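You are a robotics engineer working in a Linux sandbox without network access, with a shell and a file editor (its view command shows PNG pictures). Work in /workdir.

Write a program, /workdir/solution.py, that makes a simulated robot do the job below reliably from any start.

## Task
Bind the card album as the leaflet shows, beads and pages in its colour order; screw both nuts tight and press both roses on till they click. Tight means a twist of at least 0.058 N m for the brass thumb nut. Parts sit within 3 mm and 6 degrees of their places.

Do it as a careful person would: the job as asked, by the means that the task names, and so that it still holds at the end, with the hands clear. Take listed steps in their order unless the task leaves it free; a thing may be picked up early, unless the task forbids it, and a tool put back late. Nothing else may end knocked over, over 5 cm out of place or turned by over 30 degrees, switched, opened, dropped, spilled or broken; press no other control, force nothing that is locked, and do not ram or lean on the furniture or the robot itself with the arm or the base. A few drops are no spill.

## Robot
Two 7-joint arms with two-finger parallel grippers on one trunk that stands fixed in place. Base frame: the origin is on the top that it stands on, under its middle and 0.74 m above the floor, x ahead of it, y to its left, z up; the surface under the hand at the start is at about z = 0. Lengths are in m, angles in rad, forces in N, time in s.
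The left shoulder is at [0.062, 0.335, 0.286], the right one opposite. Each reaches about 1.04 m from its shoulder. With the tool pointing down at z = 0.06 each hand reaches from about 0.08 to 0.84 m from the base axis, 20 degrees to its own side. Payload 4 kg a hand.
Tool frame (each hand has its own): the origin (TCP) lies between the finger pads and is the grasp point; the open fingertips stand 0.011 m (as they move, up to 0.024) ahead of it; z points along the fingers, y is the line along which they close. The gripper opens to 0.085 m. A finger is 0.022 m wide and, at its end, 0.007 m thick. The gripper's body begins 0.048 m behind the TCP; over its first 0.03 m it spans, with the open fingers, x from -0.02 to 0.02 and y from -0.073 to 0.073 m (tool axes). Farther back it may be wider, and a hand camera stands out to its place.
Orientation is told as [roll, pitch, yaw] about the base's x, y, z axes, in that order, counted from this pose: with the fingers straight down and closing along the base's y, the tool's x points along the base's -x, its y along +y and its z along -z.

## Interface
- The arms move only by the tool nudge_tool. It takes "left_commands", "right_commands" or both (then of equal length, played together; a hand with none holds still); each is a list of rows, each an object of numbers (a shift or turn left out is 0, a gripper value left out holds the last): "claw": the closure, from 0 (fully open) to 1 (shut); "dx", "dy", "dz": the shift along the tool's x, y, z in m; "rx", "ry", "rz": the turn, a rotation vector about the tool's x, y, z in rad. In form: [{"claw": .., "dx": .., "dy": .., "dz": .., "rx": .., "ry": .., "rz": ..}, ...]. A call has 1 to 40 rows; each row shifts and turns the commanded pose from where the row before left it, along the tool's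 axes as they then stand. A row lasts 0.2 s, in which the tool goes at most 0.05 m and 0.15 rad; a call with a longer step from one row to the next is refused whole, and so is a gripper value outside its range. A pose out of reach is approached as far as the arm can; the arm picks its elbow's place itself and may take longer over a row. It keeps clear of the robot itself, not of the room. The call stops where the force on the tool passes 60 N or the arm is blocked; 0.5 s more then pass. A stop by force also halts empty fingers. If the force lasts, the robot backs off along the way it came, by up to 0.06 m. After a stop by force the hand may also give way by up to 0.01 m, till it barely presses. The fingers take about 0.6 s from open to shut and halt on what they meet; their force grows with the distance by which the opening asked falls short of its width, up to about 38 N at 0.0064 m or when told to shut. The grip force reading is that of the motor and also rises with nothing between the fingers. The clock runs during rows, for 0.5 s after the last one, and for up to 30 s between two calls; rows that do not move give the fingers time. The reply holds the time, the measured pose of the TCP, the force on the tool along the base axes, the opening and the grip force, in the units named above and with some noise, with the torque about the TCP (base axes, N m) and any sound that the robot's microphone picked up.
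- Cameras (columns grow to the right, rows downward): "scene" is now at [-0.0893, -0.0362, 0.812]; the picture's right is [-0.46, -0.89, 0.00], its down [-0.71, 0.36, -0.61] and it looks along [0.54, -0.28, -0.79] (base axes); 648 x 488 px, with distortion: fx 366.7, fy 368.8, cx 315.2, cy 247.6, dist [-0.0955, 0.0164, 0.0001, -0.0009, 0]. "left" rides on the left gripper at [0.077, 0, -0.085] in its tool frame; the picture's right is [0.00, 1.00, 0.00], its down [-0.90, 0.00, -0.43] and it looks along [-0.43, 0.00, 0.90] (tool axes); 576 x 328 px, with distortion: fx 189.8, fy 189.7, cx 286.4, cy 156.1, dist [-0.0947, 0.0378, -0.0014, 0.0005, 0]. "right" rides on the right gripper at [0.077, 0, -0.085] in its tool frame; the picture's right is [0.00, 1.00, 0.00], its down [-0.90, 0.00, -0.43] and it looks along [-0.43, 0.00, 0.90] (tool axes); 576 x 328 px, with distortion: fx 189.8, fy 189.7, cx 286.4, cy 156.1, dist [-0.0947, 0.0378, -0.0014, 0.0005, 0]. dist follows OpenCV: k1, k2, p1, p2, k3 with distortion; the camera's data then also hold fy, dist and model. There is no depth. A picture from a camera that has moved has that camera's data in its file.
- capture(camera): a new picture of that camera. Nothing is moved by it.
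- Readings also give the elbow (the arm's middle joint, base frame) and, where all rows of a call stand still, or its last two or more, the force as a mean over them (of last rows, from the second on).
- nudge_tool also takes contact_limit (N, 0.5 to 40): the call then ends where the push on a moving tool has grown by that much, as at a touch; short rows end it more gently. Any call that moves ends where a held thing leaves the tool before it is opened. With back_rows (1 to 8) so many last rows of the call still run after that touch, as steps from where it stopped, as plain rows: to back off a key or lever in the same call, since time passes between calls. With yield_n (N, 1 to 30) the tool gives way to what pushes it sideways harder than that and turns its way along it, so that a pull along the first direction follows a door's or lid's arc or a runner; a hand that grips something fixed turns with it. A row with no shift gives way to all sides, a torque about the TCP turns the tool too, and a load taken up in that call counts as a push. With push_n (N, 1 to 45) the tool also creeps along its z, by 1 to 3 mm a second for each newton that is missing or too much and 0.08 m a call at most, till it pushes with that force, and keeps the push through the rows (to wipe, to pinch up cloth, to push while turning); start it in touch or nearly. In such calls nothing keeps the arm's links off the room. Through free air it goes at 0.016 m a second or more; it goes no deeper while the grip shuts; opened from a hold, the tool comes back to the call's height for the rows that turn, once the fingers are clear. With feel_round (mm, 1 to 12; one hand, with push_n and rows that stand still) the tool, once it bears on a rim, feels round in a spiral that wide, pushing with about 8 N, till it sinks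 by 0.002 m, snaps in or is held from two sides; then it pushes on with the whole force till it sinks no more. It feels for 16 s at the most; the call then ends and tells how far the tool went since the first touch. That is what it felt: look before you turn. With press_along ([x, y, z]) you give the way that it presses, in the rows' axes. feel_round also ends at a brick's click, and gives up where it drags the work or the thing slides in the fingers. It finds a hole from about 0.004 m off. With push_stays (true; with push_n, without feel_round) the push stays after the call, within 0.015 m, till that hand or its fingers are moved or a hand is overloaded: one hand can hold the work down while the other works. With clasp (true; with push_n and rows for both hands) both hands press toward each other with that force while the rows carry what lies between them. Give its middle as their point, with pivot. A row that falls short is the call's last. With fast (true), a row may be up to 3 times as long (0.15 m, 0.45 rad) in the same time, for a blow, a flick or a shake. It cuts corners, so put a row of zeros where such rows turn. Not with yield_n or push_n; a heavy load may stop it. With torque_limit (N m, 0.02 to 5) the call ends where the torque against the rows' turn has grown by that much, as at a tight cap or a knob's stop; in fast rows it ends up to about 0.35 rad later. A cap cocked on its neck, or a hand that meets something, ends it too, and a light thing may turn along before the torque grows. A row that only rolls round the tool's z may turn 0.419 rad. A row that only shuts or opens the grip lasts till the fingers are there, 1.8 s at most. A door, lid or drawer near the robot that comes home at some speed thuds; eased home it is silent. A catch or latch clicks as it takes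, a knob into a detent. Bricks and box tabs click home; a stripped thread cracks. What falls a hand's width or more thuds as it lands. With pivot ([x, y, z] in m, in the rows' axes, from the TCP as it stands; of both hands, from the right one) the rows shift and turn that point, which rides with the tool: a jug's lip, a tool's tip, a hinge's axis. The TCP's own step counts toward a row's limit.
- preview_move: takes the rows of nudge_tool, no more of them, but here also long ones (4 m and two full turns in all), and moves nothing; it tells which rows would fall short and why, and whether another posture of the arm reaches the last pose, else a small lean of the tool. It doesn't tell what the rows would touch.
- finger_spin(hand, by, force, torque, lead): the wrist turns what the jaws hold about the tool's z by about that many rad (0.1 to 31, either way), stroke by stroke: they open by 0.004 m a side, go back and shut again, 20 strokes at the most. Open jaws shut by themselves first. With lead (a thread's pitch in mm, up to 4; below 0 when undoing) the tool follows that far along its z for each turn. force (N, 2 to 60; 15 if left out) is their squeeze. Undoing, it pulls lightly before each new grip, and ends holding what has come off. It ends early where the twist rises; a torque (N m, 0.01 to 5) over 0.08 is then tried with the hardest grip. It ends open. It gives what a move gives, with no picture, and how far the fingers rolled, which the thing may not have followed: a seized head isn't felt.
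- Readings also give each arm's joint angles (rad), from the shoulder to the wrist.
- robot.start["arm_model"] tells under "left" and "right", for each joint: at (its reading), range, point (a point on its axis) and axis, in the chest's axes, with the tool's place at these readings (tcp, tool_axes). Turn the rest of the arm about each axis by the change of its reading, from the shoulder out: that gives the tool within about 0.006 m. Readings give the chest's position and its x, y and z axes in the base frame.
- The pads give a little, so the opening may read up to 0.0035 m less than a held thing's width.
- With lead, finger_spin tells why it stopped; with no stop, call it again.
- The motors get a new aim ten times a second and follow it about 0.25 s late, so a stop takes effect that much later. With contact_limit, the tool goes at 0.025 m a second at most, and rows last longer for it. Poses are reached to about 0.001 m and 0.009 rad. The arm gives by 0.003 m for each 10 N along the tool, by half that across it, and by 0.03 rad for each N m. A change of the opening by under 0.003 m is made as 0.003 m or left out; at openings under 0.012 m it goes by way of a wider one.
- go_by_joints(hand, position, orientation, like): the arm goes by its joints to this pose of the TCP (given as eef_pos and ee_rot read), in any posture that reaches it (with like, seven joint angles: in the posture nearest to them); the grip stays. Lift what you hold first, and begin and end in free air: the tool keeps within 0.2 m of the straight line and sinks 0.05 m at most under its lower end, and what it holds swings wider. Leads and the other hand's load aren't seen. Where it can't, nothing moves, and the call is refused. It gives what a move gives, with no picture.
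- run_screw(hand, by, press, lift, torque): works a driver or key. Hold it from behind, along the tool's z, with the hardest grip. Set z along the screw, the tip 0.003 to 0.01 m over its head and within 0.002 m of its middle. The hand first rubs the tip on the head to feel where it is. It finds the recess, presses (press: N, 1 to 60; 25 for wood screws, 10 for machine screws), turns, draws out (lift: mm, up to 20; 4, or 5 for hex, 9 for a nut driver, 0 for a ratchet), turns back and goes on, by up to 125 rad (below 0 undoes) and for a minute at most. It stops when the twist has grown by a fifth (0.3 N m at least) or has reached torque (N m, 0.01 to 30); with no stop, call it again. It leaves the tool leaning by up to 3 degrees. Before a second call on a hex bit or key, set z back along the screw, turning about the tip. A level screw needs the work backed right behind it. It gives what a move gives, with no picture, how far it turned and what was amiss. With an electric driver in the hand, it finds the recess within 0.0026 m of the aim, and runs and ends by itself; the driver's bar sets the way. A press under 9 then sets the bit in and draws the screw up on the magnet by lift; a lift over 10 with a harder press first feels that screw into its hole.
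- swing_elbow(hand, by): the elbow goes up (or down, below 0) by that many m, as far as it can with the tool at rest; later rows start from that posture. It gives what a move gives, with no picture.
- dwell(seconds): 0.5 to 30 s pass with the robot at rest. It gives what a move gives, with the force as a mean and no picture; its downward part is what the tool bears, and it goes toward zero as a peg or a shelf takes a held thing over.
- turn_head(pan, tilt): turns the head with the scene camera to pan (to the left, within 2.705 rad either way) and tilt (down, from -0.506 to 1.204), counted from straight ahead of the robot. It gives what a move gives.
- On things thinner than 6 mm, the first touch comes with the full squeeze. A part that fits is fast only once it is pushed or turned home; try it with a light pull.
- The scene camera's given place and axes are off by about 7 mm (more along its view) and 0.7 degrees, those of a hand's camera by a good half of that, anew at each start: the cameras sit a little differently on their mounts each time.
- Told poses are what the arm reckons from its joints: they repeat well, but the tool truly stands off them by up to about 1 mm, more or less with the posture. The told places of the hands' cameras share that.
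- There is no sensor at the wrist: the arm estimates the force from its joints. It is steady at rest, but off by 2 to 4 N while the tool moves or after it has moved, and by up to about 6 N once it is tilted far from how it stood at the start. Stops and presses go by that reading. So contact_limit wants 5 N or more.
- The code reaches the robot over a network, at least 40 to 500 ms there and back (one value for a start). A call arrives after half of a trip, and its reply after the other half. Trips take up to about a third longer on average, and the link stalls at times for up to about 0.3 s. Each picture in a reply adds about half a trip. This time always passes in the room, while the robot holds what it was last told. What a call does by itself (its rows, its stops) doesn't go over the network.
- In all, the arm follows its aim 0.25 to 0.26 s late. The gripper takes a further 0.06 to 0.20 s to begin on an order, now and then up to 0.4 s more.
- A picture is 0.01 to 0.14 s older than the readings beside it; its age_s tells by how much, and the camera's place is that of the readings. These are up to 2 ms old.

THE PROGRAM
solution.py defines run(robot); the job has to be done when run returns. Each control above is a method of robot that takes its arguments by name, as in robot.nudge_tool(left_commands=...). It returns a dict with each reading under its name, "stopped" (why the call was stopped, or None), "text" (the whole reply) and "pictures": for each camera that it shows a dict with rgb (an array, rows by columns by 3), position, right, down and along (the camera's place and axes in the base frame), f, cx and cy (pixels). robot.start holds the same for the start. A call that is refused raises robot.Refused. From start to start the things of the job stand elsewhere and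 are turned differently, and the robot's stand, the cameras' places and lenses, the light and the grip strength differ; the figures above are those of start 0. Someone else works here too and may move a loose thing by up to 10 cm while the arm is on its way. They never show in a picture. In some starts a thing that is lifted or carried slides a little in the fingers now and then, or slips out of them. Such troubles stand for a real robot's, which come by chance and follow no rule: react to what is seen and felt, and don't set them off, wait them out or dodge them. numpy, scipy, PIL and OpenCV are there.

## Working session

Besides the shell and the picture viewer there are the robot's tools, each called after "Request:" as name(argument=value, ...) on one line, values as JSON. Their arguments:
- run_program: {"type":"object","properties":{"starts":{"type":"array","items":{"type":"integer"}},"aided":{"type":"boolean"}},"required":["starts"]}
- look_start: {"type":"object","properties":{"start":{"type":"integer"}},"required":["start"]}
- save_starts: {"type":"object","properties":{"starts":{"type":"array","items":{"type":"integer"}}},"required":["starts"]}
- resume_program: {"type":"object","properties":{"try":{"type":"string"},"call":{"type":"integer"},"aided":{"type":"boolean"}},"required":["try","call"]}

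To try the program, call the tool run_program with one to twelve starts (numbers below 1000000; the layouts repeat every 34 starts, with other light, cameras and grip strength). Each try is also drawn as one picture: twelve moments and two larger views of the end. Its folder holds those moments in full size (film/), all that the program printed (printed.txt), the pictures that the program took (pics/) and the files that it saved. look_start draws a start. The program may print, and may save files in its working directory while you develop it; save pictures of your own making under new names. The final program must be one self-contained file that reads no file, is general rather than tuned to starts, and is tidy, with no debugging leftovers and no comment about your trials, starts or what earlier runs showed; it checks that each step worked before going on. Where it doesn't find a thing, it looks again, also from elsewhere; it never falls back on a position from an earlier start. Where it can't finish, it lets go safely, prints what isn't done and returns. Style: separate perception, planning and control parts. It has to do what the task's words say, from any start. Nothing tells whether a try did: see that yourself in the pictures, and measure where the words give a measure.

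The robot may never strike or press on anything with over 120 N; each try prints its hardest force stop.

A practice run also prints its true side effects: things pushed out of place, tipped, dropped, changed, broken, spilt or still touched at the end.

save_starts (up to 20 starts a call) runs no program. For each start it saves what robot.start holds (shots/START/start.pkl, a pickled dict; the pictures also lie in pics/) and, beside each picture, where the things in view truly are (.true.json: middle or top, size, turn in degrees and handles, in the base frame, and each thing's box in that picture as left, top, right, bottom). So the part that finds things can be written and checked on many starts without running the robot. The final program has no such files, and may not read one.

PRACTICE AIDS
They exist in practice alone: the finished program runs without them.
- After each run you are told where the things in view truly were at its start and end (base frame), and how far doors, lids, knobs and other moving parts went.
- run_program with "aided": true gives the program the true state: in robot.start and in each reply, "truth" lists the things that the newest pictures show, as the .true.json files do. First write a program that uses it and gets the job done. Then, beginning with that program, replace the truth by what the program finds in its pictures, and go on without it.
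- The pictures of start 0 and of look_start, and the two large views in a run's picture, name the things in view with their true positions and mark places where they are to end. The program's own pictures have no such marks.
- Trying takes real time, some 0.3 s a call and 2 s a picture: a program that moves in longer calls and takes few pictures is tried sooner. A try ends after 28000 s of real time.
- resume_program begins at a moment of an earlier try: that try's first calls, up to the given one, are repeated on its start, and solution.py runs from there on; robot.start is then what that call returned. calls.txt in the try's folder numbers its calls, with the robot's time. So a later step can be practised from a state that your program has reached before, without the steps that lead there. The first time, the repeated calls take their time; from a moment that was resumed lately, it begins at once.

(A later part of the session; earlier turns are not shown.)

```bash
cd /workdir; wc -l src/*; cat src/a_base.py src/b_shapes.py
```

```text
  111 src/a_base.py
  143 src/b_shapes.py
  132 src/c_view.py
  173 src/d_boards.py
  187 src/e_parts.py
  115 src/f_scene.py
   84 src/g_kinematics.py
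  184 src/h_planner.py
   82 src/i_hand.py
  362 src/j_job.py
 1573 total
"""Binds the card album with the right arm, in the order that its leaflet shows."""

import functools
import itertools
from dataclasses import dataclass, field

import cv2
import numpy as np
from scipy.ndimage import binary_fill_holes
from scipy.spatial.transform import Rotation

# ======================================================================================
# Geometry
# ======================================================================================

X, Y, Z = np.eye(3)
TOOL_DOWN = np.diag([-1.0, 1.0, -1.0])


def unit(v):
    return v / np.linalg.norm(v, axis=-1, keepdims=True)


def wrap(angle):
    return (angle + np.pi) % (2 * np.pi) - np.pi


def turn(rotation_vector):
    return cv2.Rodrigues(np.asarray(rotation_vector, float))[0]


def rotation_vector(matrix):
    return Rotation.from_matrix(matrix).as_rotvec()


def turn_onto(a, b):
    """The least rotation that takes the unit vector a to b."""
    axis = np.cross(a, b)
    return turn(axis * np.arctan2(np.linalg.norm(axis), a @ b) / (np.linalg.norm(axis) + 1e-12))


@dataclass(frozen=True)
class Pose:
    """A place p and axes R (as columns)."""

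    p: np.ndarray
    R: np.ndarray = field(default_factory=lambda: np.eye(3))

    @staticmethod
    def level(x, y, z, yaw=0.0):
        return Pose(np.array([x, y, z], float), turn(Z * yaw))

    def __call__(self, points):
        return np.asarray(points) @ self.R.T + self.p

    def __matmul__(self, other):
        return Pose(self(other.p), self.R @ other.R)

    def inverse(self):
        return Pose(-self.R.T @ self.p, self.R.T)

    def shifted(self, shift):
        return Pose(self.p + shift, self.R)

    def at_height(self, z):
        return self.shifted(Z * (z - self.p[2]))

    def adjusted(self, step):
        """Shifted by step[:3] and turned about its own place by step[3:]."""
        return Pose(self.p + step[:3], turn(step[3:]) @ self.R)

    def towards(self, other, share):
        spin = rotation_vector(other.R @ self.R.T)
        return self.adjusted(share * np.r_[other.p - self.p, spin])

    @property
    def yaw(self):
        return np.arctan2(self.R[1, 0], self.R[0, 0])

    @property
    def tilt(self):
        """The angle between its z and the vertical, whichever end is up."""
        return np.arccos(min(1.0, abs(self.R[2, 2])))


def tool_axes(yaw, lean=0.0):
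    """Fingers down, turned by yaw; a positive lean brings the camera's side up."""
    return turn(Z * yaw) @ TOOL_DOWN @ turn(Y * lean)


def ring(radius, centre=(0, 0, 0), count=24):
    angles = np.arange(count) * 2 * np.pi / count
    return np.c_[radius * np.cos(angles), radius * np.sin(angles), np.zeros(count)] + centre


def prism(centre, radius, height, count=12):
    return np.vstack([ring(radius, centre, count), ring(radius, centre + height * Z, count)])


def corners_of(x0, x1, y0, y1, z=0.0):
    return np.array([[x0, y0, z], [x1, y0, z], [x1, y1, z], [x0, y1, z]])


def lattice(*axes):
    return np.stack(np.meshgrid(*axes, indexing="ij"), -1).reshape(-1, len(axes))


def outside_rectangle(local, half):
    """The signed distance of points from a rectangle about the origin."""
    excess = np.abs(local[..., :2]) - half
    return np.linalg.norm(np.maximum(excess, 0), axis=-1) + np.minimum(excess.max(-1), 0)


# ======================================================================================
# The things of the job and the gripper (metres; a thing's origin is its underside's middle)
# ======================================================================================

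MAT_TOP = 0.006
BOARD_HALF = np.array([0.0625, 0.06])  # the spine lies at -x
POSTS = np.array([[-0.05, -0.036, 0.0], [-0.05, 0.036, 0.0]])
POST_TOP, POST_RADIUS, POST_TIP_RADIUS, THREAD_LENGTH = 0.077, 0.0025, 0.0016, 0.012
HOLE_RADIUS = 0.00325
BUTTON = np.array([0.0364, 0.012, 0.0])
BUTTON_RADIUS, BUTTON_HEIGHT = 0.011, 0.010
STUDS = np.array([[-0.0058, -0.036, 0.0], [0.0362, -0.036, 0.0]])
STUD_RADIUS, STUD_HEIGHT = 0.002, 0.0065


def circle_edges(radius, centre, count=24):
    """The points of a level circle, and their tangents."""
    return ring(radius, centre, count), np.cross(Z, ring(1.0, count=count))


def rectangle_edges(x0, x1, y0, y1, z, spacing=0.006):
    corners = corners_of(x0, x1, y0, y1, z)
    sides = [np.linspace(start, end, int(np.linalg.norm(end - start) / spacing) + 2)[1:-1]
             for start, end in zip(corners, np.roll(corners, -1, 0))]
    return joined([(side, np.tile(unit(side[-1] - side[0]), (len(side), 1))) for side in sides])


def facing(edges, eye):
    """How squarely the wall under each edge point faces the eye, as a cosine."""
    points, tangents = edges
    return (unit(eye - points) * np.cross(tangents, Z)).sum(1)


def only(edges, chosen):
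    return edges[0][chosen], edges[1][chosen]


def flank_edges(radius, centre, heights, eye):
    """The two straight silhouette lines of an upright cylinder."""
    toward = (eye - centre)[:2]
    distance = np.linalg.norm(toward)
    if distance < 1.5 * radius:
        return np.zeros((0, 3)), np.zeros((0, 3))
    angles = np.arctan2(toward[1], toward[0]) + np.array([-1, 1]) * np.arccos(radius / distance)
    angle, height = lattice(angles, heights).T
    points = np.c_[radius * np.cos(angle), radius * np.sin(angle), height] + centre
    return points, np.tile(Z, (len(points), 1))


def joined(edges):
    return tuple(np.vstack(part) for part in zip(*edges))


@dataclass(frozen=True)
class Board:
    """A page or cover, with a light inlay and a button to hold it by."""

    height: float
    inlay: tuple
    punched: bool = True

    def edges(self, eye):
        (x, y), top = BOARD_HALF, self.height
        rim = rectangle_edges(-x, x, -y, y, top)
        button = circle_edges(BUTTON_RADIUS, BUTTON + top * Z)
        button[0][facing(button, eye) < 0, 2] += BUTTON_HEIGHT
        holes = [circle_edges(HOLE_RADIUS, centre + top * Z, 12) for centre in POSTS if self.punched]
        return joined([only(rim, facing(rim, eye) < 0.2), rectangle_edges(*self.inlay, top), button, *holes])


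@dataclass(frozen=True)
class Round:
    """A bead, nut or rose; its flank ends at the shoulder."""

    radius: float
    shoulder: float
    height: float
    bore: float = 0.0

    def edges(self, eye):
        edges = [flank_edges(self.radius, np.zeros(3), np.linspace(0.2, 0.8, 4) * self.shoulder, eye)]
        for level, face_seen in ((self.shoulder, eye[2] > self.shoulder), (0.0, eye[2] < 0)):
            rim = circle_edges(self.radius, level * Z, 32)
            edges.append(only(rim, face_seen | (facing(rim, eye) > 0.15)))
            if face_seen and self.bore:
                edges.append(circle_edges(self.bore, level * Z, 16))
        return joined(edges)


@dataclass(frozen=True)
class Pins:
    """A pair of upright pins with tapered tips: the posts or the studs."""

    places: np.ndarray
    radius: float
    tip_radius: float
    height: float
    bare: float

    def edges(self, eye):
        edges = []
        for place in self.places:
            shoulder = circle_edges(self.radius, place + (self.height - 0.002) * Z, 12)
            edges += [circle_edges(self.tip_radius, place + self.height * Z, 16),
                      only(shoulder, np.abs(facing(shoulder, eye)) < 0.25),
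                      flank_edges(self.radius, place, self.height - np.linspace(0.003, self.bare, 8), eye)]
        return joined(edges)


PAGE = Board(0.0025, (-0.0271, 0.0554, -0.0533, 0.0533))
BACK_COVER = Board(0.0045, (-0.0292, 0.0576, -0.0545, 0.0545), punched=False)
FRONT_COVER = Board(0.0035, (-0.0292, 0.0576, 0.0288, 0.0554))
BEAD = Round(0.0085, 0.010, 0.010, 0.00325)
NUT = Round(0.0125, 0.012, 0.013)
ROSE = Round(0.013, 0.009, 0.016)
KNOB = Round(BUTTON_RADIUS, BUTTON_HEIGHT, BUTTON_HEIGHT)
SHAPES = {"back cover": BACK_COVER, "front cover": FRONT_COVER, "nut": NUT, "rose": ROSE,
          "pink bead": BEAD, "white bead": BEAD,
          "green page": PAGE, "blue page": PAGE, "yellow page": PAGE, "purple page": PAGE}


def fingertip(opening):
    """How far the fingertips stand ahead of the TCP."""
    return np.sqrt(0.057**2 - (opening / 2 - 0.006) ** 2) - 0.036


def finger_boxes(opening):
    """The fingers, their links and the palm as boxes in the tool frame: a low and a high corner each."""
    tip, side = fingertip(opening), opening / 2
    finger = [[[-0.011, side, tip - 0.038], [0.011, side + 0.007, tip]],
              [[-0.008, side, tip - 0.05], [0.008, side + 0.013, tip - 0.009]],
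              [[-0.016, side, tip - 0.07], [0.016, side + 0.033, tip - 0.043]],
              [[-0.02, 0.007, -0.1], [0.02, side / 4 + 0.062, tip - 0.068]]]
    mirrored = np.sort(np.array(finger) * [1, -1, 1], axis=1)
    return np.concatenate([finger, mirrored, [[[-0.03, -0.04, -0.1], [0.03, 0.04, -0.056]]]])


CAMERA_IN_TOOL = np.array([0.077, 0.0, -0.085])
WRIST_BOXES = np.array([[[-0.04, -0.045, -0.16], [0.04, 0.045, -0.075]],
                        [[-0.048, -0.048, -0.36], [0.048, 0.048, -0.16]],
                        [[0.03, -0.065, -0.13], [0.1, 0.065, -0.075]]])
```

```bash
cd /workdir; cat src/c_view.py src/d_boards.py
```

```text
# ======================================================================================
# Perception: pictures and edge fits
# ======================================================================================

EDGE_CONTRAST = 10.0  # grey levels a pixel from which an edge counts in full


class View:
    """A picture of the hand camera, with the hand as it stood."""

    def __init__(self, picture, tool, opening, mount):
        self.rgb = picture["rgb"].astype(np.float32)
        self.focal = np.array([picture["f"], picture.get("fy", picture["f"])])
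        self.middle = np.array([picture["cx"], picture["cy"]])
        self.distortion = np.array(picture.get("dist", np.zeros(5)), float)
        axes = np.column_stack([picture[name] for name in ("right", "down", "along")])
        self.told = Pose(np.array(picture["position"]), axes)
        self.remount(mount)
        self.tool, self.opening = tool, opening
        smooth = cv2.GaussianBlur(self.rgb, (0, 0), 0.6)
        du, dv = (cv2.Sobel(smooth, cv2.CV_32F, *order, scale=0.125) for order in ((1, 0), (0, 1)))
        self.structure = np.dstack([(du * du).sum(2), (du * dv).sum(2), (dv * dv).sum(2)])
        self.clear = self.clear_of_hand()

    def remount(self, mount):
        """Corrects the told place of the camera by a shift and turn in its own axes."""
        self.camera = self.told @ Pose(mount[:3], turn(mount[3:]))

    def clear_of_hand(self):
        mask = np.ones(self.rgb.shape[:2], np.uint8)
        for low, high in finger_boxes(self.opening):
            points = lattice(*np.linspace(low - 0.001, high + 0.001, 4).T)
            pixels = np.clip(self.project(self.tool(points)), -3000, 3000)
            cv2.fillConvexPoly(mask, cv2.convexHull(np.round(pixels).astype(np.int32)), 0)
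        return mask

    def project(self, points):
        local = (points - self.camera.p.astype(points.dtype)) @ self.camera.R.astype(points.dtype)
        x, y = np.moveaxis(local[..., :2] / np.maximum(local[..., 2:], 1e-3), -1, 0)
        k1, k2, p1, p2, k3 = self.distortion.tolist()
        r2 = np.minimum(x * x + y * y, 4.0)
        scale = 1 + r2 * (k1 + r2 * (k2 + r2 * k3)) + 2 * np.clip(p1 * y + p2 * x, -0.05, 0.05)
        return np.stack([x * scale + p2 * r2, y * scale + p1 * r2], -1) * self.focal + self.middle

    def sample(self, image, pixels):
        flat = pixels.reshape(-1, pixels.shape[-2], 2).astype(np.float32)
        values = cv2.remap(image, flat, None, cv2.INTER_LINEAR)
        return values.reshape(pixels.shape[:-1] + image.shape[2:])

    def sees(self, points):
        return self.sample(self.clear, self.project(points)) > 0

    def colours(self, points):
        return self.sample(self.rgb, self.project(points))

    def outline(self, shape, pose):
        """The edges of a shape that are in view: its own points, their pixels and normals."""
        points, tangents = shape.edges(pose.inverse()(self.camera.p))
        pixels = self.project(pose(points))
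        along = unit(self.project(pose(points + 1e-4 * tangents)) - pixels + 1e-9)
        seen = self.sample(self.clear, pixels) > 0
        return points[seen], pixels[seen], along[seen] @ [[0, -1], [1, 0]], seen.mean()

    def edge_support(self, pixels, normals):
        """From 0 to 1, how plainly the picture has an edge across each normal."""
        uu, uv, vv = np.moveaxis(self.sample(self.structure, pixels), -1, 0)
        a, b = np.moveaxis(normals, -1, 0)
        across = np.maximum(uu * a * a + 2 * uv * a * b + vv * b * b, 0)
        strength = np.sqrt(across)
        return strength / np.hypot(strength, EDGE_CONTRAST) * (across / (uu + vv + 1e-3)) ** 2

    def nearest_edges(self, pixels, normals, reach):
        """The offset of the best edge along each normal, and a weight for it."""
        steps = np.arange(-reach - 1, reach + 1.01, 0.5)
        profile = self.sample(self.rgb, pixels[:, None] + steps[:, None] * normals[:, None])
        slope = np.linalg.norm(profile[:, 2:] - profile[:, :-2], axis=2)
        before, here, after = slope[:, :-2], slope[:, 1:-1], slope[:, 2:]
        steps = steps[2:-2]
        peaks = here * (here >= before) * (here > after)
        best = (np.sqrt(peaks) * np.exp(-0.5 * (steps / reach) ** 2)).argmax(1)
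        before, here, after, peak = (a[np.arange(len(best)), best] for a in (before, here, after, peaks))
        refinement = 0.25 * (before - after) / np.minimum(before - 2 * here + after, -1e-3)
        return steps[best] + np.clip(refinement, -0.25, 0.25), peak / np.hypot(peak, 2 * EDGE_CONTRAST)


class EdgeMatch:
    """The edges of a shape at a pose, each paired with the nearest one in a picture."""

    def __init__(self, view, shape, pose, reach):
        self.view, self.tolerance = view, 0.4 * reach
        self.points, pixels, self.normals, _ = view.outline(shape, pose)
        offsets, self.weights = view.nearest_edges(pixels, self.normals, reach) if len(pixels) else ([], [])
        self.targets = pixels + np.reshape(offsets, (-1, 1)) * self.normals

    def misfit(self, pose):
        """The distances between the pairs, and weights that fade for stray edges."""
        error = ((self.view.project(pose(self.points)) - self.targets) * self.normals).sum(1) / self.tolerance
        return np.array([error, self.weights / (1 + error**2) ** 2])


def solve(residuals, spread, start):
    """Gauss-Newton steps from start, for unknowns expected within their spread of zero."""
    x, nudges = start.copy(), 1e-3 * np.diag(spread)
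    for _ in range(4):
        error, weight = residuals(x)
        slopes = np.array([residuals(x + nudge)[0] - error for nudge in nudges]) * 1e3
        step = np.linalg.solve((slopes * weight) @ slopes.T + np.eye(len(x)),
                               (slopes * weight) @ error + x / spread)
        x -= step * spread
    return x


def slack(shift, rise, tilt, spin):
    return np.array([shift, shift, rise, tilt, tilt, spin]) + 1e-6


def fit_pose(views, shape, guess, spread, reaches=(4, 2, 1.5)):
    """The pose near the guess at which the shape's edges lie on those of the pictures."""
    step = np.zeros(6)
    for reach in reaches:
        matches = [EdgeMatch(view, shape, guess.adjusted(step), reach) for view in views]
        step = solve(lambda x: np.hstack([match.misfit(guess.adjusted(x)) for match in matches]), spread, step)
    return guess.adjusted(step)


def support(views, shape, pose):
    """From 0 to 1, how well the pictures bear out the shape at this pose."""
    outlines = [(view, *view.outline(shape, pose)[1:3]) for view in views]
    values = [view.edge_support(pixels, normals) for view, pixels, normals in outlines if len(pixels)]
    return np.concatenate(values).mean() if values else 0.0


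# ======================================================================================
# Perception: boards, and the camera's place on the hand
# ======================================================================================

WORK_AREA = np.array([[0.08, -0.46], [1.04, 0.08]])
BOARD_HUES = {"yellow page": 48, "green page": 110, "blue page": 210, "purple page": 275, "cover": 340}


@dataclass(eq=False)
class Thing:
    kind: str
    pose: Pose
    score: float = 1.0

    @property
    def shape(self):
        return SHAPES[self.kind]

    @property
    def handle(self):
        """The round piece that the fingers take, and its pose."""
        if isinstance(self.shape, Round):
            return self.shape, self.pose
        return KNOB, self.pose @ Pose(BUTTON + self.shape.height * Z)

    @property
    def middle(self):
        return self.pose(Z * self.shape.height / 2)

    def bodies(self, margin):
        """Convex bodies that together enclose it, each a set of points."""
        if isinstance(self.shape, Round):
            return [self.pose(prism(np.zeros(3), self.shape.radius + margin, self.shape.height))]
        (x, y), top = BOARD_HALF + margin, self.shape.height
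        bodies = [lattice([-x, x], [-y, y], [0, top]), prism(BUTTON, BUTTON_RADIUS + margin, top + BUTTON_HEIGHT)]
        if self.kind == "back cover":
            bodies += [prism(post, POST_RADIUS + margin, POST_TOP) for post in POSTS]
        if self.kind == "front cover":
            bodies += [prism(stud, STUD_RADIUS + margin, top + STUD_HEIGHT) for stud in STUDS]
        return [self.pose(body) for body in bodies]


class GroundMap:
    """A picture laid out flat on a level plane; rows run along x, columns along y."""

    def __init__(self, view, height, cell, steepest=1.0):
        camera = view.camera.p
        radius = (camera[2] - height) * np.tan(steepest)
        low, high = np.clip([camera[:2] - radius, camera[:2] + radius], *WORK_AREA)
        xs, ys = (np.arange(a, max(b, a + 2 * cell), cell) for a, b in zip(low, high))
        self.eye, self.cell = camera, cell
        self.points = lattice(xs, ys, [height]).reshape(len(xs), len(ys), 3).astype(np.float32)
        pixels = view.project(self.points)
        self.rgb = view.sample(view.rgb, pixels)
        self.seen = (view.sample(view.clear, pixels) > 0) & (
            np.linalg.norm(self.points[..., :2] - camera[:2], axis=-1) < radius)

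    def behind(self, bodies):
        """The mask of the cells in which these convex bodies, each a set of points, would show."""
        mask = np.zeros(self.seen.shape, np.uint8)
        origin = self.points[0, 0]
        for points in bodies:
            rays = points - self.eye
            flat = self.eye + rays * (origin[2] - self.eye[2]) / np.minimum(rays[:, 2:], -0.01)
            cells = np.round((flat - origin)[:, [1, 0]] / self.cell).astype(np.int32)
            cv2.fillConvexPoly(mask, cv2.convexHull(cells), 1)
        return mask > 0


def peaks(score, least, apart):
    """The indices of the local maxima over a least score, the best first."""
    found = np.argwhere((score >= cv2.dilate(score, np.ones((apart, apart)))) & (score > least))
    return [tuple(index) for index in found[np.argsort(-score[tuple(found.T)])]]


def square_candidates(view, height, cell=0.002):
    """Level poses, up to quarter turns, at which edges form a square of a board's size."""
    ground = GroundMap(view, height, cell, steepest=1.15)
    dx, dy = (cv2.Sobel(ground.rgb, cv2.CV_32F, *order, scale=0.125) for order in ((0, 1), (1, 0)))
    seen = cv2.erode(ground.seen.astype(np.uint8), np.ones((3, 3)), borderValue=0) > 0
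    energy = (dx * dx + dy * dy).sum(2) + 1e-3
    half, size = BOARD_HALF.mean() / cell, int(np.linalg.norm(BOARD_HALF) / cell) + 2
    yaws = np.radians(np.arange(0, 90, 3))
    scores = np.zeros((len(yaws),) + seen.shape, np.float32)
    for score, yaw in zip(scores, yaws):
        for angle in (yaw, yaw + np.pi / 2):
            c, s = np.cos(angle), np.sin(angle)
            across = ((c * dx + s * dy) ** 2).sum(2)
            edge = np.sqrt(across / (across + EDGE_CONTRAST**2)) * (across / energy) ** 4
            edge = np.where(seen, cv2.dilate(edge.astype(np.float32), np.ones((2, 2))) - 0.3, 0)
            sides = lattice([-half, half], np.linspace(-half, half, 80)) @ [[c, s], [-s, c]]
            kernel = np.zeros((2 * size + 1,) * 2, np.float32)
            np.add.at(kernel, tuple(np.round(sides + size).astype(int).T), 0.5 / len(sides))
            score += cv2.filter2D(edge.astype(np.float32), -1, kernel, borderType=cv2.BORDER_CONSTANT)
    return [Pose.level(*ground.points[index], yaws[scores[:, index[0], index[1]].argmax()])
            for index in peaks(scores.max(0), 0.15, 15)[:8]]


def best_shift(view, shape, pose, shifts):
    """Of the given shifts of a pose, the one that the picture bears out best, with its score."""
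    points, _, normals, share = view.outline(shape, pose)
    if share < 0.4:
        return 0.0, pose
    scores = view.edge_support(view.project(pose(points) + shifts[:, None]), normals).mean(1)
    return scores.max(), pose.shifted(shifts[scores.argmax()])


def board_of_colour(colour):
    hue = cv2.cvtColor(np.float32([[colour]]), cv2.COLOR_RGB2HSV)[0, 0, 0]
    return min(BOARD_HUES, key=lambda name: abs(wrap(np.radians(hue - BOARD_HUES[name]))))


def name_board(view, pose):
    """What a board is called by its margin's colour; both covers are of one colour."""
    points = pose(lattice(np.linspace(-0.058, -0.036, 4), np.linspace(-0.054, 0.054, 16), [PAGE.height]))
    seen = view.sees(points)
    return board_of_colour(np.median(view.colours(points)[seen], 0)) if seen.sum() >= 8 else None


def find_boards(view, ground=MAT_TOP):
    """The pages and covers in a picture that lie about level at this height."""
    shifts = lattice(*[np.linspace(-0.009, 0.009, 13)] * 2, [0.0])
    boards = []
    for square in square_candidates(view, ground + PAGE.height):
        guesses = []
        for quarter in range(4):
            pose = square.at_height(ground) @ Pose.level(0, 0, 0, quarter * np.pi / 2)
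            name = name_board(view, pose)
            for kind in {None: [], "cover": ["back cover", "front cover"]}.get(name, [name]):
                guesses.append((*best_shift(view, SHAPES[kind], pose, shifts), kind))
        guesses.sort(key=lambda guess: -guess[0])
        for score, pose, kind in guesses[:3]:
            if score > max(0.3, 0.7 * guesses[0][0]):
                pose = fit_pose([view], SHAPES[kind], pose, slack(0.005, 0.003, 0.03, 0.05), (3, 2))
                boards.append(Thing(kind, pose, support([view], SHAPES[kind], pose)))
    return distinct([board for board in boards if board.score > 0.62], 0.07)


def distinct(things, apart):
    """Of things that stand at one place, only the best."""
    kept = []
    for thing in sorted(things, key=lambda thing: -thing.score):
        if all(np.linalg.norm((thing.middle - other.middle)[:2]) > apart for other in kept):
            kept.append(thing)
    return kept


def calibrate_mount(sightings):
    """The camera's error of place that makes all sightings (view, board) of each board agree."""
    boards = distinct([board for _, board in sightings], 0.02)
    owners = [int(np.argmin([np.linalg.norm(board.pose.p - other.pose.p) for other in boards]))
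              for _, board in sightings]
    spread = np.r_[[0.004] * 3, [0.007] * 3, np.tile(slack(0.01, 0.0003, 0.003, 0.03), len(boards))]
    for index, board in enumerate(boards):
        if board.kind.endswith("page"):
            spread[6 * index + 8:6 * index + 11] = 0.001, 0.03, 0.03

    def poses(x):
        for view, _ in sightings:
            view.remount(x[:6])
        level = [Pose.level(*board.pose.p[:2], MAT_TOP, board.pose.yaw) for board in boards]
        placed = [pose.adjusted(step) for pose, step in zip(level, x[6:].reshape(-1, 6))]
        return [placed[owner] for owner in owners]

    matches = [EdgeMatch(view, board.shape, board.pose, 1.5) for view, board in sightings]
    x = np.zeros(len(spread))
    for tolerance in (20.0, 3.0, 0.8):
        for match in matches:
            match.tolerance = tolerance
        x = solve(lambda x: np.hstack([match.misfit(pose) for match, pose in zip(matches, poses(x))]), spread, x)
    return x[:6]
```

```bash
cd /workdir; cat src/e_parts.py src/f_scene.py
```

```text
# ======================================================================================
# Perception: mat, leaflet and small parts
# ======================================================================================

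SHEET_LEAN, SHEET_HALF_WIDTH, SHEET_LENGTH = 0.52, 0.215, 0.33
PANEL_COLUMNS, PANEL_ROWS = np.linspace(-0.207, 0.207, 6), np.linspace(0.277, 0.007, 4)


def chroma(rgb):
    """Red and blue against green, which shadows hardly change."""
    logs = np.log(rgb + 6)
    return logs[..., ::2] - logs[..., 1:2]


def disc(radius):
    return cv2.getStructuringElement(cv2.MORPH_ELLIPSE, (2 * radius + 1,) * 2)


@dataclass(frozen=True)
class Table:
    """The mat, the table's right edge, and the colours of both."""

    mat: Pose
    mat_half: np.ndarray
    right_edge: float
    shades: tuple

    def off_mat(self, points):
        return outside_rectangle(self.mat.inverse()(points), self.mat_half)

    def ground(self, points):
        return np.where(self.off_mat(points) < 0, MAT_TOP, 0.0)

    def strangeness(self, rgb):
        """How far colours are from those of the mat and the bare top."""
        shade = chroma(rgb)
        return np.minimum(*(np.linalg.norm(shade - known, axis=-1) for known in self.shades))


def find_table(views, boards):
    grounds = [GroundMap(view, MAT_TOP, 0.0015, steepest=0.9) for view in views]
    bodies = [body for board in boards for body in board.bodies(0.004)]
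    points, shades = [], []
    for ground in grounds:
        shade = chroma(ground.rgb)
        green = (shade[..., 0] < -0.1) & (shade[..., 1] < 0) & ground.seen & ~ground.behind(bodies)
        green = cv2.morphologyEx(green.astype(np.uint8), cv2.MORPH_OPEN, np.ones((9, 9))) > 0
        points.append(ground.points[green])
        shades.append(shade[green])
    if sum(map(len, points)) < 10000:
        return None
    centre, size, degrees = cv2.minAreaRect(np.vstack(points)[:, :2].copy())
    quarters = int(np.round(degrees / 90))
    mat, half = Pose.level(*centre, 0.0, np.radians(degrees - 90 * quarters)), np.roll(size, quarters) / 2

    def colours_along(points):
        return np.median(np.vstack([view.colours(points)[view.sees(points)] for view in views]), 0)

    xs = np.linspace(-0.3, 0.3, 80)
    wood = chroma(colours_along(mat(lattice(xs, [-half[1] - 0.008, half[1] + 0.008], [0.0]))))
    ys = centre[1] - half[1] - np.arange(0.008, 0.07, 0.002)
    profile = np.array([colours_along(lattice(centre[0] + xs, [y], [0.0])).sum() for y in ys])
    edge = ys[1:-1][np.argmax(profile[:-2] - profile[2:])]
    return Table(mat, half, edge, (np.median(np.vstack(shades), 0), wood))


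def on_sheet(across, up):
    """Points of the leaflet's sheet, in a level frame at the middle of its lower edge."""
    return lattice(across, up) @ [[1, 0, 0], [0, np.sin(SHEET_LEAN), np.cos(SHEET_LEAN)]]


def find_leaflet(view, table):
    """The pose at which the lines between the leaflet's panels fall on dark lines of the picture."""
    grey = view.rgb.mean(2)
    darkness = 1 - grey / (cv2.morphologyEx(grey, cv2.MORPH_CLOSE, np.ones((5, 5))) + 1)
    lines = np.minimum(darkness / 0.08, 1) * view.clear
    grid = np.vstack([on_sheet(PANEL_COLUMNS, np.linspace(0.015, 0.27, 18)),
                      on_sheet(np.linspace(-0.2, 0.2, 28), PANEL_ROWS)])
    beside = np.vstack([on_sheet(PANEL_COLUMNS[[0, -1]] + [-0.004, 0.004], np.linspace(0.015, 0.27, 18)),
                        on_sheet(np.linspace(-0.2, 0.2, 28), PANEL_ROWS[1:] + 0.005)])
    best, score = table.mat.shifted(Y * (table.mat_half[1] + 0.04)), 0.0
    for along, across, spin, step in ((0.2, 0.05, 0.12, 0.003), (0.004, 0.004, 0.02, 0.001)):
        shifts = lattice(np.arange(-along, along, step), np.arange(-across, across, step), [0.0])
        centre, score = best, -1.0
        for yaw in np.arange(-spin, spin, 5 * step):
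            pose = centre @ Pose.level(0, 0, 0, yaw)
            on, off = (view.sample(lines, view.project(np.float32(pose(points) + shifts[:, None])))
                       .mean(1) for points in (grid, beside))
            if (on - off).max() > score:
                best, score = pose.shifted(shifts[(on - off).argmax()]), (on - off).max()
    return best, score


def read_leaflet(view, leaflet):
    """The beads and pages of panels 2 to 10, from the lowest up, or None if they are unclear."""

    def patch(number, across, down):
        row, column = divmod(number - 1, 5)
        return view.colours(leaflet(on_sheet(PANEL_COLUMNS[column] + np.linspace(*across, 30),
                                             PANEL_ROWS[row] - np.linspace(*down, 30))))

    order = []
    for number in range(2, 11):
        paper = np.median(patch(number, (0.025, 0.045), (0.005, 0.018)), 0)
        if number % 2 == 0:
            redness = np.median(chroma(200 * patch(number, (0.065, 0.076), (0.005, 0.015)) / paper)[:, 0])
            order.append("pink bead" if redness > 0.35 else "white bead" if abs(redness) < 0.2 else None)
        else:
            colours = 200 * patch(number, (0.008, 0.03), (0.028, 0.052)) / paper
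            vivid = np.argsort(-np.linalg.norm(chroma(colours) - chroma(colours).mean(1, keepdims=True) * 0.4, axis=1))
            order.append(board_of_colour(np.median(colours[vivid[:len(vivid) // 4]], 0)))
    pages = sorted(kind for kind, shape in SHAPES.items() if shape is PAGE)
    return order if None not in order and sorted(order[1::2]) == pages else None


def name_part(colours, radius, area):
    """What a patch of these colours and this size is."""
    red, blue = chroma(colours).T
    if np.mean(blue < -0.65) > 0.4:
        return "nut"
    if np.mean((red > 0.3) & (blue > -0.1)) > 0.2:
        return "pink bead"
    return "rose" if radius > 0.0123 or area > 0.00056 else "white bead"


def find_parts(view, table, covered, cell=0.001, reach=24):
    """The beads, nuts and roses in a picture, each taken to lie flat; none are sought behind covered."""
    ground = GroundMap(view, 0.012, cell, steepest=0.95)
    bare = ground.seen & ~ground.behind(covered)
    strange = (table.strangeness(ground.rgb) > 0.15) & bare & (ground.rgb.max(2) > 25)
    solid = cv2.morphologyEx(binary_fill_holes(strange).astype(np.uint8), cv2.MORPH_OPEN, disc(3))
    depth = cv2.GaussianBlur(cv2.distanceTransform(solid, cv2.DIST_L2, 5), (0, 0), 1) * cell
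    patches = cv2.connectedComponents(solid)[1]
    parts = []
    for index in peaks(depth, 0.0035, 15):
        window = tuple(slice(max(0, i - reach), i + reach + 1) for i in index)
        points, colours = ground.points[window], ground.rgb[window]
        radius = depth[index] + cell
        beyond = np.linalg.norm(points - ground.points[index], axis=2) - radius
        patch = (beyond < 0.005) & (patches[window] == patches[index])
        area, own = patch.sum() * cell**2, colours[patch & strange[window]]
        whole = ground.seen[window][beyond < 0.002].all() and 0 < min(index)
        if area < 0.00011 or radius > 0.018 or not whole or nearest(parts, ground.points[index], 0.014):
            continue
        around = chroma(colours[(np.abs(beyond - 0.007) < 0.002) & ground.seen[window]])
        if np.mean(np.linalg.norm(around - np.median(chroma(own), 0), axis=1) < 0.07) < 0.25:
            centre = points[patch].mean(0)
            parts.append(Thing(name_part(own, radius, area), Pose.level(*centre[:2], table.ground(centre)),
                               1 / np.linalg.norm(centre - ground.eye)))
    return parts


def resting_pose(shape, axis, seen_at, eye, table):
    """The pose of a round part that rests with this axis, its middle on the eye's ray through seen_at."""
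    sine = np.linalg.norm(axis[:2])
    ground = MAT_TOP if table.off_mat(seen_at) < (-0.004 if sine else 0.004) else 0.0
    height = ground + shape.radius * sine + shape.height / 2 * abs(axis[2])
    middle = eye + (seen_at - eye) * (height - eye[2]) / (seen_at[2] - eye[2])
    return Pose(middle - axis * shape.height / 2, turn_onto(Z, axis))


def resting_axes(place, table):
    """The axes other than upright that a round part may have there: on its rim, or leaning on the mat."""
    ways = ring(1.0, count=12) @ table.mat.R.T
    axes = list(ways)
    if -0.004 < table.off_mat(place) < 0.016:
        outward = max(ways[::3], key=lambda way: table.off_mat(place + 0.005 * way))
        axes += [np.sin(tilt) * outward + np.cos(tilt) * Z for tilt in np.radians([15, 25, 35, 45, 55, 70])]
    return axes


def fit_part(view, part, table):
    """A round part with its tilt, from a close picture; a white bead and a rose are told apart anew."""
    shifts = lattice(*[np.linspace(-0.0045, 0.0045, 9)] * 2, [0.0])
    fits = []
    for kind in ("white bead", "rose") if part.kind in ("white bead", "rose") else (part.kind,):
        shape = SHAPES[kind]
        upright, *tipped = [
            best_shift(view, shape, resting_pose(shape, axis, part.middle, view.camera.p, table), shifts)
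            for axis in [Z] + resting_axes(part.middle, table)]
        for _, pose in [upright] + sorted(tipped, key=lambda guess: -guess[0])[:3]:
            tilt = 0.1 * (pose is not upright[1])
            pose = fit_pose([view], shape, pose, slack(0.003, 0.0003, tilt, 0), (2.5, 1.5))
            fits.append(Thing(kind, pose, support([view], shape, pose)))
    return max(fits, key=lambda fit: fit.score + (0.08 if fit.pose.tilt < 0.01 else 0.0))


# ======================================================================================
# Perception: what is known of the scene
# ======================================================================================


@dataclass
class Album:
    """The back cover, and what has been put on it with poses in its frame."""

    pose: Pose
    fitted: list = field(default_factory=list)

    def things(self):
        return [Thing("back cover", self.pose)] + [Thing(thing.kind, self.pose @ thing.pose) for thing in self.fitted]

    def top(self):
        """The uppermost board, in the album's frame."""
        boards = [thing for thing in self.fitted if isinstance(thing.shape, Board)]
        return boards[-1] if boards else Thing("back cover", Pose(np.zeros(3)))

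    def level(self):
        return self.top().pose.p[2] + self.top().shape.height

    def posts(self):
        return Pins(POSTS, POST_RADIUS, POST_TIP_RADIUS, POST_TOP, min(0.03, POST_TOP - self.level() - 0.003))

    def seat(self, kind, index):
        """Where the first or second thing of a kind goes next, in the album's frame."""
        if isinstance(SHAPES[kind], Board):
            return Pose(Z * (self.level() + BEAD.height))
        return Pose((STUDS if kind == "rose" else POSTS)[index] + Z * self.level())

    def locate(self, view):
        """Finds the album anew by its uppermost board and its posts; returns that board, or None."""
        top = self.top()
        expected = self.pose @ top.pose
        pose = fit_pose([view], top.shape, expected, slack(0.003, 0.001, 0.02, 0.03))
        if support([view], top.shape, pose) < 0.6:
            pose = next((board.pose for board in find_boards(view, expected.p[2]) if board.kind == top.kind), None)
            if pose is None:
                return None
        if np.linalg.norm((pose(POSTS) - expected(POSTS))[:, :2], axis=1).max() > 0.0015:
            self.pose = Pose.level(*pose.p[:2], MAT_TOP, pose.yaw)
        self.refine(view)
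        return Thing(top.kind, pose)

    def refine(self, view):
        """Corrects the pose by the posts; returns how well they were seen."""
        pose = fit_pose([view], self.posts(), self.pose, slack(0.001, 0.0001, 0, 0.01), (3, 2, 1.5))
        score = support([view], self.posts(), pose)
        if score > 0.35:
            self.pose = pose.at_height(MAT_TOP)
        return score


@dataclass
class Scene:
    table: Table
    leaflet: Pose
    album: Album
    loose: list

    def covered(self):
        """Convex bodies behind which no small part can be made out."""
        boards = [thing for thing in self.loose if isinstance(thing.shape, Board)]
        bodies = [body for thing in boards + self.album.things() for body in thing.bodies(0.003)]
        (x, y), width = BOARD_HALF + 0.003, SHEET_HALF_WIDTH + 0.005
        return bodies + [self.album.pose(lattice([-x, x], [-y, y], [0, self.album.level()])),
                         self.leaflet(lattice([-width, width], [-0.003, 0.3], [0.0])),
                         lattice([0, 1.2], [-1, self.table.right_edge + 0.002], [0.0]),
                         lattice([-0.2, 0.115], [-1, 1], [0.0])]

    def notice(self, view):
        """Brings the loose things that this picture shows up to date."""
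        self.notice_boards(view)
        covered = self.covered()
        found = find_parts(view, self.table, covered)
        for thing in [thing for thing in self.loose if isinstance(thing.shape, Round)]:
            twin = nearest(found, thing.middle, 0.012)
            if twin and twin.score < 0.9 * thing.score:
                found.remove(twin)
            elif twin or in_plain_sight(view, thing.middle, 0.02, covered):
                self.loose.remove(thing)
        self.loose += found

    def notice_boards(self, view, search=False):
        for board in [thing for thing in self.loose if isinstance(thing.shape, Board)]:
            if view.outline(board.shape, board.pose)[3] > 0.55 and steepness(view, board.middle) < 0.9:
                pose = fit_pose([view], board.shape, board.pose, slack(0.002, 0.0005, 0.005, 0.02), (3, 2))
                if support([view], board.shape, pose) < 0.55:
                    self.loose.remove(board)
                    search = True
        for board in find_boards(view) if search else []:
            if np.linalg.norm((board.pose.p - self.album.pose.p)[:2]) > 0.06 and board.kind != "back cover" and (
                    board.kind not in [thing.kind for thing in self.album.fitted]):
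                self.loose = [thing for thing in self.loose if thing.kind != board.kind] + [board]


def nearest(things, place, within=np.inf):
    distances = [np.linalg.norm((thing.middle - place)[:2]) for thing in things]
    return things[int(np.argmin(distances))] if things and min(distances) < within else None


def steepness(view, point):
    """The angle from the vertical at which the camera sees a point."""
    return np.arccos(unit(view.camera.p - point)[2])


def in_plain_sight(view, point, radius, covered):
    ground = GroundMap(view, point[2], 0.004, steepest=0.85)
    around = np.linalg.norm(ground.points - point, axis=2)
    bare = ~ground.behind(covered)
    return around.min() < 0.004 and ground.seen[around < radius].all() and bare[around < 0.004].all()
```

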